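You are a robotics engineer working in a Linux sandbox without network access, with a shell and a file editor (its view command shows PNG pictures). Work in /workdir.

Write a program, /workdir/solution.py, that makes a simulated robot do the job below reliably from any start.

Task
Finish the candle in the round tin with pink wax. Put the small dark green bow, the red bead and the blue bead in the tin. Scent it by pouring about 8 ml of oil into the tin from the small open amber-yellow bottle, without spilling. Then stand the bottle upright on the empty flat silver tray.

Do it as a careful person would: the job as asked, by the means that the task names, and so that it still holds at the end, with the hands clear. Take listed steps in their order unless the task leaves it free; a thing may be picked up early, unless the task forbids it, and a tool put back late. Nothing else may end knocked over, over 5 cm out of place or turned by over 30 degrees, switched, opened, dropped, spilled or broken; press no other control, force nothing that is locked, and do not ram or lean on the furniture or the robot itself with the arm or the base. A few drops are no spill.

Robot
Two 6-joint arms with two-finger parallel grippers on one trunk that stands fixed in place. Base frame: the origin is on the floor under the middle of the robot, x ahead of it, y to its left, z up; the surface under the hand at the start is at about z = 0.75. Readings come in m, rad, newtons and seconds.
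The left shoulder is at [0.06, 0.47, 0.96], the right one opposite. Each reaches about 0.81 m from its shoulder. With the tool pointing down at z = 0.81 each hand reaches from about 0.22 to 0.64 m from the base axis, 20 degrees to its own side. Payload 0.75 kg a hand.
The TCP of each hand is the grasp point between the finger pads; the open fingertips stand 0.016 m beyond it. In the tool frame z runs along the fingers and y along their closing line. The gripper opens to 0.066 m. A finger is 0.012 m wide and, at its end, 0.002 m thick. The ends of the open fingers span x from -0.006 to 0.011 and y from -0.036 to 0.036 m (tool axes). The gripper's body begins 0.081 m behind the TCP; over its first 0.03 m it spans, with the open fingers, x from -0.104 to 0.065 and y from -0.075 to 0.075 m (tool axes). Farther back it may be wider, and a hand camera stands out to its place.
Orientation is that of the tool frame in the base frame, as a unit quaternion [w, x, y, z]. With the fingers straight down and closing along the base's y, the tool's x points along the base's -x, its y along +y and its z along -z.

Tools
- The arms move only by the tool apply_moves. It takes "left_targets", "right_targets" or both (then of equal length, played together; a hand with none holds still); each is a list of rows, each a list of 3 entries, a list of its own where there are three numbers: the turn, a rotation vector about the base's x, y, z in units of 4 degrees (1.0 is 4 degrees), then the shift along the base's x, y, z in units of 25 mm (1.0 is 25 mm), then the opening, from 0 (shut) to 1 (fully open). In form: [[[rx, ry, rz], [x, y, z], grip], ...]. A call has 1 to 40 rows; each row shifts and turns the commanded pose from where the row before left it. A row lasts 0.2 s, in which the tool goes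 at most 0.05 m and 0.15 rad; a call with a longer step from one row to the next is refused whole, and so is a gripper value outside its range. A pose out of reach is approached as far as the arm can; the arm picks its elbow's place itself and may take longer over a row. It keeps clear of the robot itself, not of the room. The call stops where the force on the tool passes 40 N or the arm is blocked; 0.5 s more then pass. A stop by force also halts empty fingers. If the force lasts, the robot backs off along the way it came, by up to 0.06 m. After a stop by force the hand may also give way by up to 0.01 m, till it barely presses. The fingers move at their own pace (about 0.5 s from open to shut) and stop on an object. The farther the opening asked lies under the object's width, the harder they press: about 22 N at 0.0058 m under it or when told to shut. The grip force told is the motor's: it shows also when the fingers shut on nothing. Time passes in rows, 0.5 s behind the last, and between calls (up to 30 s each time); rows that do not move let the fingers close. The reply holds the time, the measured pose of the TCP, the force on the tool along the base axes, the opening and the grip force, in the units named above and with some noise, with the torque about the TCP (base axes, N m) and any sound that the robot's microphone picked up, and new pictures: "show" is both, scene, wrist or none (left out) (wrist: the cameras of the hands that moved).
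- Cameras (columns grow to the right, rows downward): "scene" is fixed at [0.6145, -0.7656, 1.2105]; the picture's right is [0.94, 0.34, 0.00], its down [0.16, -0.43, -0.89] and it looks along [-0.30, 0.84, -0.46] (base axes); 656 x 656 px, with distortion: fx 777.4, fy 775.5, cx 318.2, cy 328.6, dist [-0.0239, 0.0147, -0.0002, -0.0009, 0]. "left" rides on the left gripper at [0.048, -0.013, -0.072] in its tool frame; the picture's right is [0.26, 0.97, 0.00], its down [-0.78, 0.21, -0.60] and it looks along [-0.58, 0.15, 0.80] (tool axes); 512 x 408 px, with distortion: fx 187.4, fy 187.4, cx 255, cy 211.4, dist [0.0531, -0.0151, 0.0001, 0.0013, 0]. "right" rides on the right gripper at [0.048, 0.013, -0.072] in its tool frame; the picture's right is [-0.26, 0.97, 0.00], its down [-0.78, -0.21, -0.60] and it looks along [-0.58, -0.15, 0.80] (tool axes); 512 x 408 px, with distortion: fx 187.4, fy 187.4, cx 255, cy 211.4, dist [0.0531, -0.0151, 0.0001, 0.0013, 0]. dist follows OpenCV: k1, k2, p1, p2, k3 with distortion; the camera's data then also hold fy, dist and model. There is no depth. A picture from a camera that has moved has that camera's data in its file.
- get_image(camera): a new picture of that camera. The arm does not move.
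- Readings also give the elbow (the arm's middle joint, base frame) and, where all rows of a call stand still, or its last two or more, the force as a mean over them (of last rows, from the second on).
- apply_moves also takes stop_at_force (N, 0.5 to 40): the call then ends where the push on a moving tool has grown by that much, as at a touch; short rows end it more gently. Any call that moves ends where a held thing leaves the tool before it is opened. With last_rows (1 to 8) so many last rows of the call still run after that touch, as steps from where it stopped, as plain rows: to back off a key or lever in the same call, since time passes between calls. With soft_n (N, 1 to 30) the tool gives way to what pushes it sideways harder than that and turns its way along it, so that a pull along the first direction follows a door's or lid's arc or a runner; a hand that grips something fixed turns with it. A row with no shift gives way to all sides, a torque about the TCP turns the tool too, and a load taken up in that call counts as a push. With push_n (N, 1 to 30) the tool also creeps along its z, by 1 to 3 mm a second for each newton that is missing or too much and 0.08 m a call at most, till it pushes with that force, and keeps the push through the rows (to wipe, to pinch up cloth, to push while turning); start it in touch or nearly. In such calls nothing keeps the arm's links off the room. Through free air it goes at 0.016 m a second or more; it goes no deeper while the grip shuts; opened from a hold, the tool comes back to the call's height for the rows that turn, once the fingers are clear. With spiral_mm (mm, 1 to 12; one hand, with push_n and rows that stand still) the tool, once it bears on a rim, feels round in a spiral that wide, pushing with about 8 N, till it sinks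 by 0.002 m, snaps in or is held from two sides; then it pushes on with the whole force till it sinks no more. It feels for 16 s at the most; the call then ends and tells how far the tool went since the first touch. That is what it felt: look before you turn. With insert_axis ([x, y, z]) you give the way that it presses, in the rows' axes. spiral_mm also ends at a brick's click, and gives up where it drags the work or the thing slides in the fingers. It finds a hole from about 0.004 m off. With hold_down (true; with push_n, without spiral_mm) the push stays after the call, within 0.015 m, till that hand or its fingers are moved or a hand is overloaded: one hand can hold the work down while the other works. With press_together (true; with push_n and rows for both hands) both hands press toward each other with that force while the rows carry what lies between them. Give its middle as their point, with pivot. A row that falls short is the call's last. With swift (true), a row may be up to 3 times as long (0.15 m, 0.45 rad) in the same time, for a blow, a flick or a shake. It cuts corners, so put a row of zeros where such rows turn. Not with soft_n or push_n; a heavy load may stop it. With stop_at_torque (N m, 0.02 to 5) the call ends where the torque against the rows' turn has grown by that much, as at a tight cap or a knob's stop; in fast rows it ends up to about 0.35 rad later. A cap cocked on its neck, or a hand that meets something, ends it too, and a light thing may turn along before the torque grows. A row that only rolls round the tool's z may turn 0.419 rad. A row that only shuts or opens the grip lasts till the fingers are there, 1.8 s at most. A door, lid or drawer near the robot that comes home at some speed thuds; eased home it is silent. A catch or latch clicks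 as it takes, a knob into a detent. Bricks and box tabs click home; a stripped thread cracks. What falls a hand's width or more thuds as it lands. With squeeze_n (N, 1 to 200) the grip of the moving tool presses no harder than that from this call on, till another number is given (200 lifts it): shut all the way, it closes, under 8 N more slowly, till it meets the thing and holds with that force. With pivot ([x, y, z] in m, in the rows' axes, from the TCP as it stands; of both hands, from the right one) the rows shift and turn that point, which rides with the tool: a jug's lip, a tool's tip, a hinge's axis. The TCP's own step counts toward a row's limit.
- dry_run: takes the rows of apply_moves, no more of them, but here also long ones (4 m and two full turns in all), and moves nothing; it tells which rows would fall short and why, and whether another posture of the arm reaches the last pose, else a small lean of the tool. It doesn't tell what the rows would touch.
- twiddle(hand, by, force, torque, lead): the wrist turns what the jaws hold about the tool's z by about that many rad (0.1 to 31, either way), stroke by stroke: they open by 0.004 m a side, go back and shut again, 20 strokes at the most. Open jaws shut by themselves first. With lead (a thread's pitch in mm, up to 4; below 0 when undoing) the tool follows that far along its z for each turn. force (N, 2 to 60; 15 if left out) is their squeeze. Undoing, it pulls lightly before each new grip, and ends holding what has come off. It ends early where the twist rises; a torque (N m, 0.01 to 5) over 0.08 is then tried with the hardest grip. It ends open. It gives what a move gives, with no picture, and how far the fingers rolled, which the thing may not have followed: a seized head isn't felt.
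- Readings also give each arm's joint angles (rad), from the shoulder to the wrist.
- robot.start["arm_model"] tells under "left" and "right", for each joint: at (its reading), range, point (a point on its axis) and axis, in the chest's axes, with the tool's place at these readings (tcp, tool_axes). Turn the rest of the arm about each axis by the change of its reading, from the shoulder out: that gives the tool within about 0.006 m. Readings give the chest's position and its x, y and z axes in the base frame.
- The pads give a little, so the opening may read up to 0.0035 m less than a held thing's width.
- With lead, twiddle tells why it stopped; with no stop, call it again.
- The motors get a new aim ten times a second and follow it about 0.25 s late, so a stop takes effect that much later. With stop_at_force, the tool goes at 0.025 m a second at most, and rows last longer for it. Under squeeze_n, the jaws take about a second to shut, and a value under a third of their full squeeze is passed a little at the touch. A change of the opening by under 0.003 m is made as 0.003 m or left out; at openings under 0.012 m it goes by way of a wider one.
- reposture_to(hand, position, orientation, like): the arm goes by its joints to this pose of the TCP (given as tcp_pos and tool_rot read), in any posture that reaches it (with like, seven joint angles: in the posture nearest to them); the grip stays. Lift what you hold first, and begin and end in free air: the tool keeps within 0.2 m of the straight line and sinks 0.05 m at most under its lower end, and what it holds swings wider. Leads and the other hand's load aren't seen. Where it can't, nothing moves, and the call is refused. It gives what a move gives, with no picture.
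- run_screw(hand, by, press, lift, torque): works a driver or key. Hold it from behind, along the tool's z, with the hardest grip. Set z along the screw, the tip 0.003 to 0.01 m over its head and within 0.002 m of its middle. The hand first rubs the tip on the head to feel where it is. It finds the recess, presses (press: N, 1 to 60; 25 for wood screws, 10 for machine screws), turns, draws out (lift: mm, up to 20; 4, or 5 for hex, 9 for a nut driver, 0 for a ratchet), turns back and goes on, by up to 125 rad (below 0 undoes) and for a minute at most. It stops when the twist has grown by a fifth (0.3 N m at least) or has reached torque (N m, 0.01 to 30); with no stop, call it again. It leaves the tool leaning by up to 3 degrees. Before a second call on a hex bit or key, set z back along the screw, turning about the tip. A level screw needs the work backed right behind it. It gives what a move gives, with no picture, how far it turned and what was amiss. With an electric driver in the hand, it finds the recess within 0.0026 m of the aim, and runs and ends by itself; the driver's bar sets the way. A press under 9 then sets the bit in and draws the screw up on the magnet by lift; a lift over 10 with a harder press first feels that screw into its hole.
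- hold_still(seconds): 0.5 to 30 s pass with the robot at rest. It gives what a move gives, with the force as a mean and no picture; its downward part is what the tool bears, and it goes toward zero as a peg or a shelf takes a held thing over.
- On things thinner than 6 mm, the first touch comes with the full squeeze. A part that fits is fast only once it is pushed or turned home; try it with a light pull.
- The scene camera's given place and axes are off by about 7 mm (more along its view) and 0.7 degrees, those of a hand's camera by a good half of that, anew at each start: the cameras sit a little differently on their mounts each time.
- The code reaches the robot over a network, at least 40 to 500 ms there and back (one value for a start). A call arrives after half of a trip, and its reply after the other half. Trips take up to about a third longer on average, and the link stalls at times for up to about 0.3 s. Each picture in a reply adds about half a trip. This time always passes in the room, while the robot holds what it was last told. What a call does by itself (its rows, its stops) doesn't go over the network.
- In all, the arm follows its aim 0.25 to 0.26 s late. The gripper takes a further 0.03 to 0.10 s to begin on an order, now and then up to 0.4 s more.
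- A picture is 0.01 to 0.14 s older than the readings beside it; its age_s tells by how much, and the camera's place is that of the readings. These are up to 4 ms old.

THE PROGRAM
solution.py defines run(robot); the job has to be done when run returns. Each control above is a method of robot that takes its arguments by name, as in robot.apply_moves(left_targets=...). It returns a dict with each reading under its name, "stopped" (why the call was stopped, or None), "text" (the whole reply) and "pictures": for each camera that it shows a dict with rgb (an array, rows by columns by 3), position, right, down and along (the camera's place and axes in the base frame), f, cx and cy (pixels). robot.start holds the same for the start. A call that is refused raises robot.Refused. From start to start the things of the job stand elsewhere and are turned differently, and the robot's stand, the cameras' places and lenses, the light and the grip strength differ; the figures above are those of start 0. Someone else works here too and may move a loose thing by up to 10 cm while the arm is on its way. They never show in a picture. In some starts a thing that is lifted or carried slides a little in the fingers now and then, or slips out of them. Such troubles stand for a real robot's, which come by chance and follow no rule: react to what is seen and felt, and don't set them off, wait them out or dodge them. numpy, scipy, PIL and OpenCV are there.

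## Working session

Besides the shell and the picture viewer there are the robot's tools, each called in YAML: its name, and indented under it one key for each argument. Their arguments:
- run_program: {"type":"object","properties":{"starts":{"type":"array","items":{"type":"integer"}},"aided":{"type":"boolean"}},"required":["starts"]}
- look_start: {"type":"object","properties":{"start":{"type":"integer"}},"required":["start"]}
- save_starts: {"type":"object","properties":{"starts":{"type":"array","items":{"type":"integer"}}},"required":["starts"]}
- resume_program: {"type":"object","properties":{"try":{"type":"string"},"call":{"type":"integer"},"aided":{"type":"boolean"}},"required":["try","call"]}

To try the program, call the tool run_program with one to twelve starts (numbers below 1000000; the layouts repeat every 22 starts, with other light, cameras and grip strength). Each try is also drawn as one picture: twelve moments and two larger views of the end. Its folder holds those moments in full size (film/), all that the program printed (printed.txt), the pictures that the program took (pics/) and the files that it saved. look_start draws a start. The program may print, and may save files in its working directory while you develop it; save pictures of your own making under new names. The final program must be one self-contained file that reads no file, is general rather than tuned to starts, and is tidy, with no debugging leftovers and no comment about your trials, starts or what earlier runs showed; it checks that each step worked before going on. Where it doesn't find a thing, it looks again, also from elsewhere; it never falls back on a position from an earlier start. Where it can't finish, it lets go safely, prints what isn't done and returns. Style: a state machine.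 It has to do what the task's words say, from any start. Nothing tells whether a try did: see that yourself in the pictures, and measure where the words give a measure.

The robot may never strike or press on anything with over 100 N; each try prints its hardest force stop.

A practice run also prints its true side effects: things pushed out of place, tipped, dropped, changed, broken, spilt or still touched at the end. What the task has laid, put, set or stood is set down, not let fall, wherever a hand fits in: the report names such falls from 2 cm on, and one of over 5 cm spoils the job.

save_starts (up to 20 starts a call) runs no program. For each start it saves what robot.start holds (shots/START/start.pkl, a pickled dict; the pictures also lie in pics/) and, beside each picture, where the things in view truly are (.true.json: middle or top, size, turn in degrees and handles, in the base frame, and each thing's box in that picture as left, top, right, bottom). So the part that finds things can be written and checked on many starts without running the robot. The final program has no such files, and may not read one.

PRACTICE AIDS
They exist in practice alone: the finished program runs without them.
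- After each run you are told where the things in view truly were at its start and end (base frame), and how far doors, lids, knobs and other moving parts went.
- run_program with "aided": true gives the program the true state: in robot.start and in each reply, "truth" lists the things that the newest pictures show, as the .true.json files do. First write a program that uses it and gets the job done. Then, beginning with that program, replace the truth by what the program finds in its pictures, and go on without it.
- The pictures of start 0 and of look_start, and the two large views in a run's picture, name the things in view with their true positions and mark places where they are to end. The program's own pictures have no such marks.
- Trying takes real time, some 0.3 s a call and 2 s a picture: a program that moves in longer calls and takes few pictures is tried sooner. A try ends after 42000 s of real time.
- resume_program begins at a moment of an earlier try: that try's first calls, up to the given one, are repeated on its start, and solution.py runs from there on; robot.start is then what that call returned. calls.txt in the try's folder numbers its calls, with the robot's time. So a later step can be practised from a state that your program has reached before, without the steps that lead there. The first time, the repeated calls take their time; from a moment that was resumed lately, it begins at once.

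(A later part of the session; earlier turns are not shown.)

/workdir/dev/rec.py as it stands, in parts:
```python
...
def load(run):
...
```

```bash
cd /workdir && python3 - <<'E'
import json,glob,os,cv2,numpy as np
T={155:(.439,-.115),156:(.548,-.047),157:(.454,-.046),158:(.546,-.047),159:(.555,-.106),160:(.368,-.094),161:(.554,-.046),162:(.571,-.19),163:(.435,-.156),164:(.396,-.063),165:(.566,-.004),166:(.573,-.158)}
def proj(c,p):
    d=np.array(p)-c['position'];x,y,z=d@c['right'],d@c['down'],d@c['along']
    if z<=0.02:return None
    x/=z;y/=z;r=x*x+y*y
    if r>3:return None
    k=1+c['dist'][0]*r+c['dist'][1]*r*r
    return c['cx']+c['f']*x*k,c['cy']+c['fy']*y*k,z
rows=[]
for s,(x,y) in T.items():
    p=[x,y,.765];out=[]
    for f in sorted(glob.glob(f'runs/067_start{s}/pics/*.json')):
        if 'scene' in f or 'true' in f: continue
        cam=json.load(open(f));q=proj(cam,p);d=np.array(cam['position'])-p
        if q and q[2]<0.2 and 150<q[0]<360 and 30<q[1]<300 and d[2]>0.7*np.linalg.norm(d):
            im=cv2.imread(f[:-5]+'.png');h=int(187*0.046/q[2])
            t=cv2.resize(cv2.getRectSubPix(im,(2*h,2*h),q[:2]),(125,125),interpolation=cv2.INTER_CUBIC)
            cv2.putText(t,f'{s} '+os.path.basename(f)[:5],(2,11),0,.38,(255,255,0),1);out.append(t)
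    print(s,len(out));out=out[:6] if len(out)<=6 else out[:2]+out[-4:]
    while len(out)<6: out.append(out[0]*0)
    rows.append(np.hstack(out))
cv2.imwrite('viz/tins067.png',np.hstack([np.vstack(rows[:6]),np.vstack(rows[6:])]))
out=[]
for s in T:
    f=sorted(glob.glob(f'runs/067_start{s}/pics/*_scene.png'))[-1];im=cv2.resize(cv2.imread(f),(400,400),interpolation=cv2.INTER_AREA);cv2.putText(im,str(s),(3,22),0,.7,(255,255,0),2);out.append(im)
cv2.imwrite('viz/ends067.png',np.vstack([np.hstack(out[i:i+4]) for i in (0,4,8)]))
out=[]
for s in (160,162):
    fs=[f for f in sorted(glob.glob(f'runs/067_start{s}/pics/*_right.png')) if int(os.path.basename(f)[:3])>52][:4]
    row=[]
    for f in fs:
        im=cv2.resize(cv2.imread(f)[40:340,90:420],(330,300));cv2.putText(im,f'{s} '+os.path.basename(f)[:3],(3,18),0,.6,(255,255,0),2);row.append(im)
    out.append(np.hstack(row))
cv2.imwrite('viz/moved067.png',np.vstack(out))
E
```

```text
155 6
156 4
157 6
158 5
159 5
160 9
161 5
162 7
163 6
164 6
165 2
166 6
```

View /workdir/viz/tins067.png

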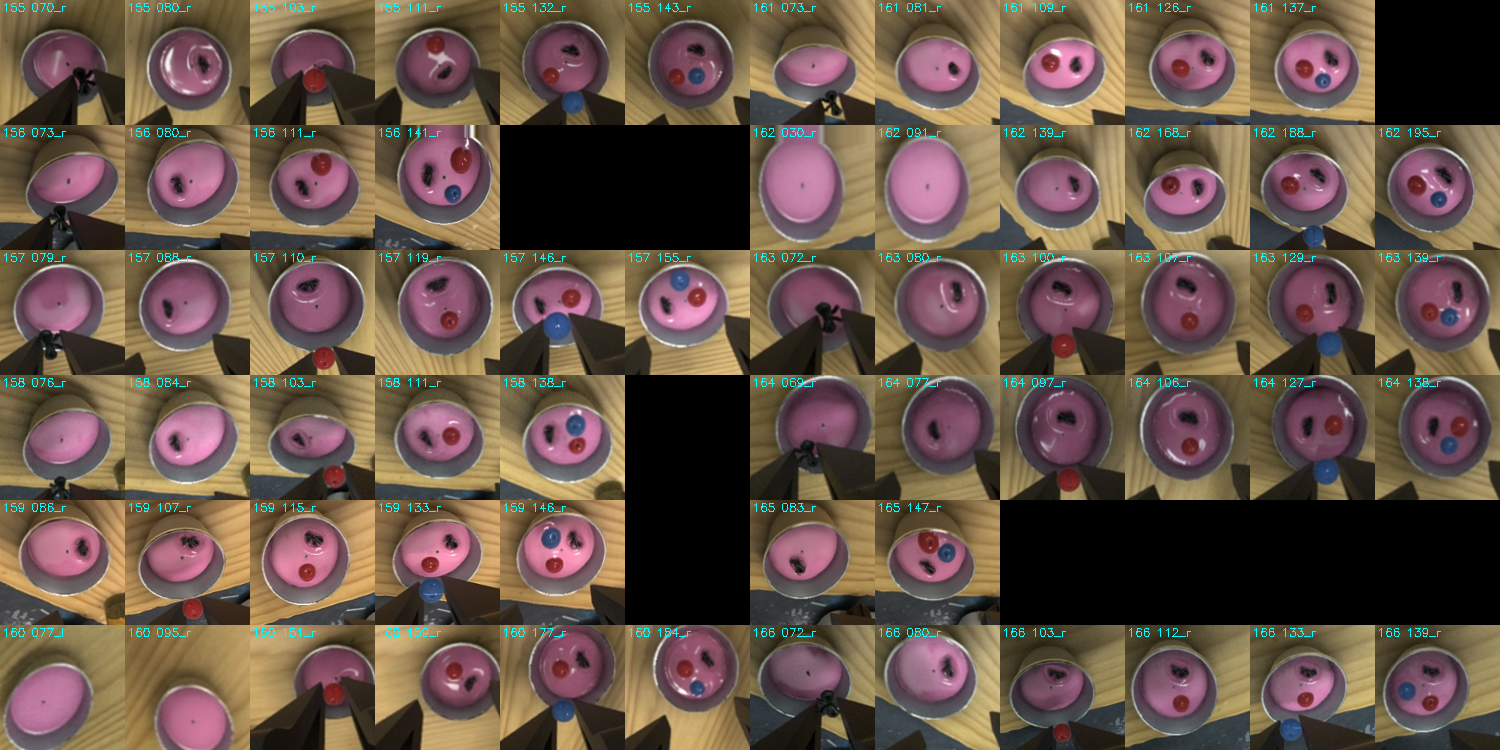

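View /workdir/viz/ends067.png

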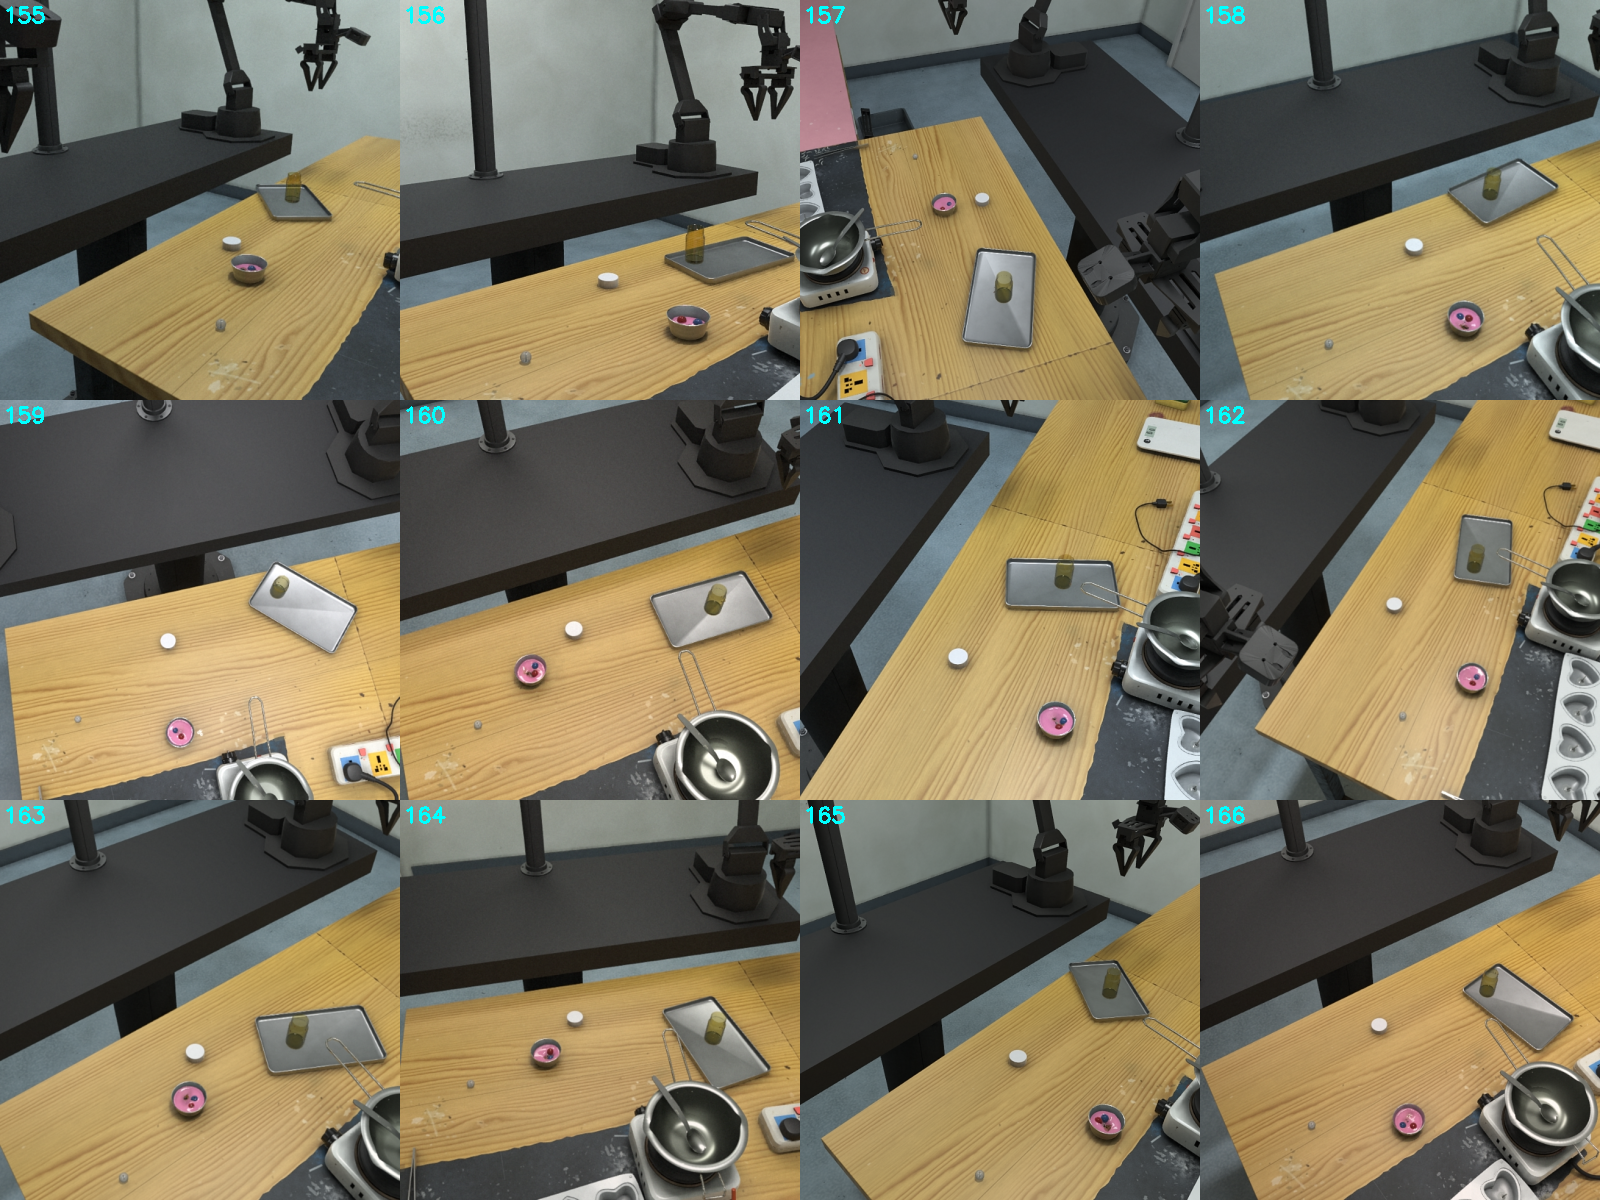

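View /workdir/viz/moved067.png

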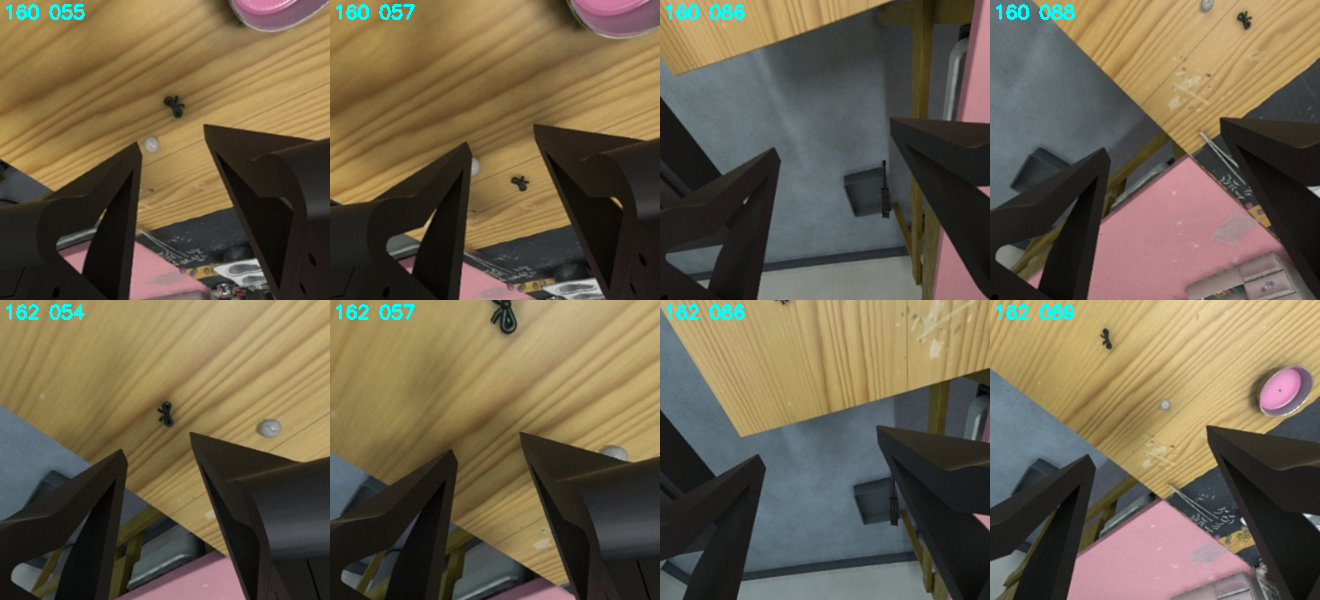

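```bash
cd /workdir && cmp solution.py runs/067_start166/solution.py && echo "final file = tested file" && grep -c -E "note\(|pickle|truth|imwrite|open\(" solution.py; grep -h "ml of" runs/041_*/printed.txt runs/067_*/printed.txt | sed 's/ ml of.*//' | sort | tr '\n' ';'
```

```text
final file = tested file
0
7.3;7.3;7.3;7.4;7.4;7.4;7.4;7.4;7.4;7.5;7.6;7.6;7.7;7.7;7.7;7.7;7.8;7.9;8.1;8.2;8.2;8.2;8.4;not done: 0.0;
```

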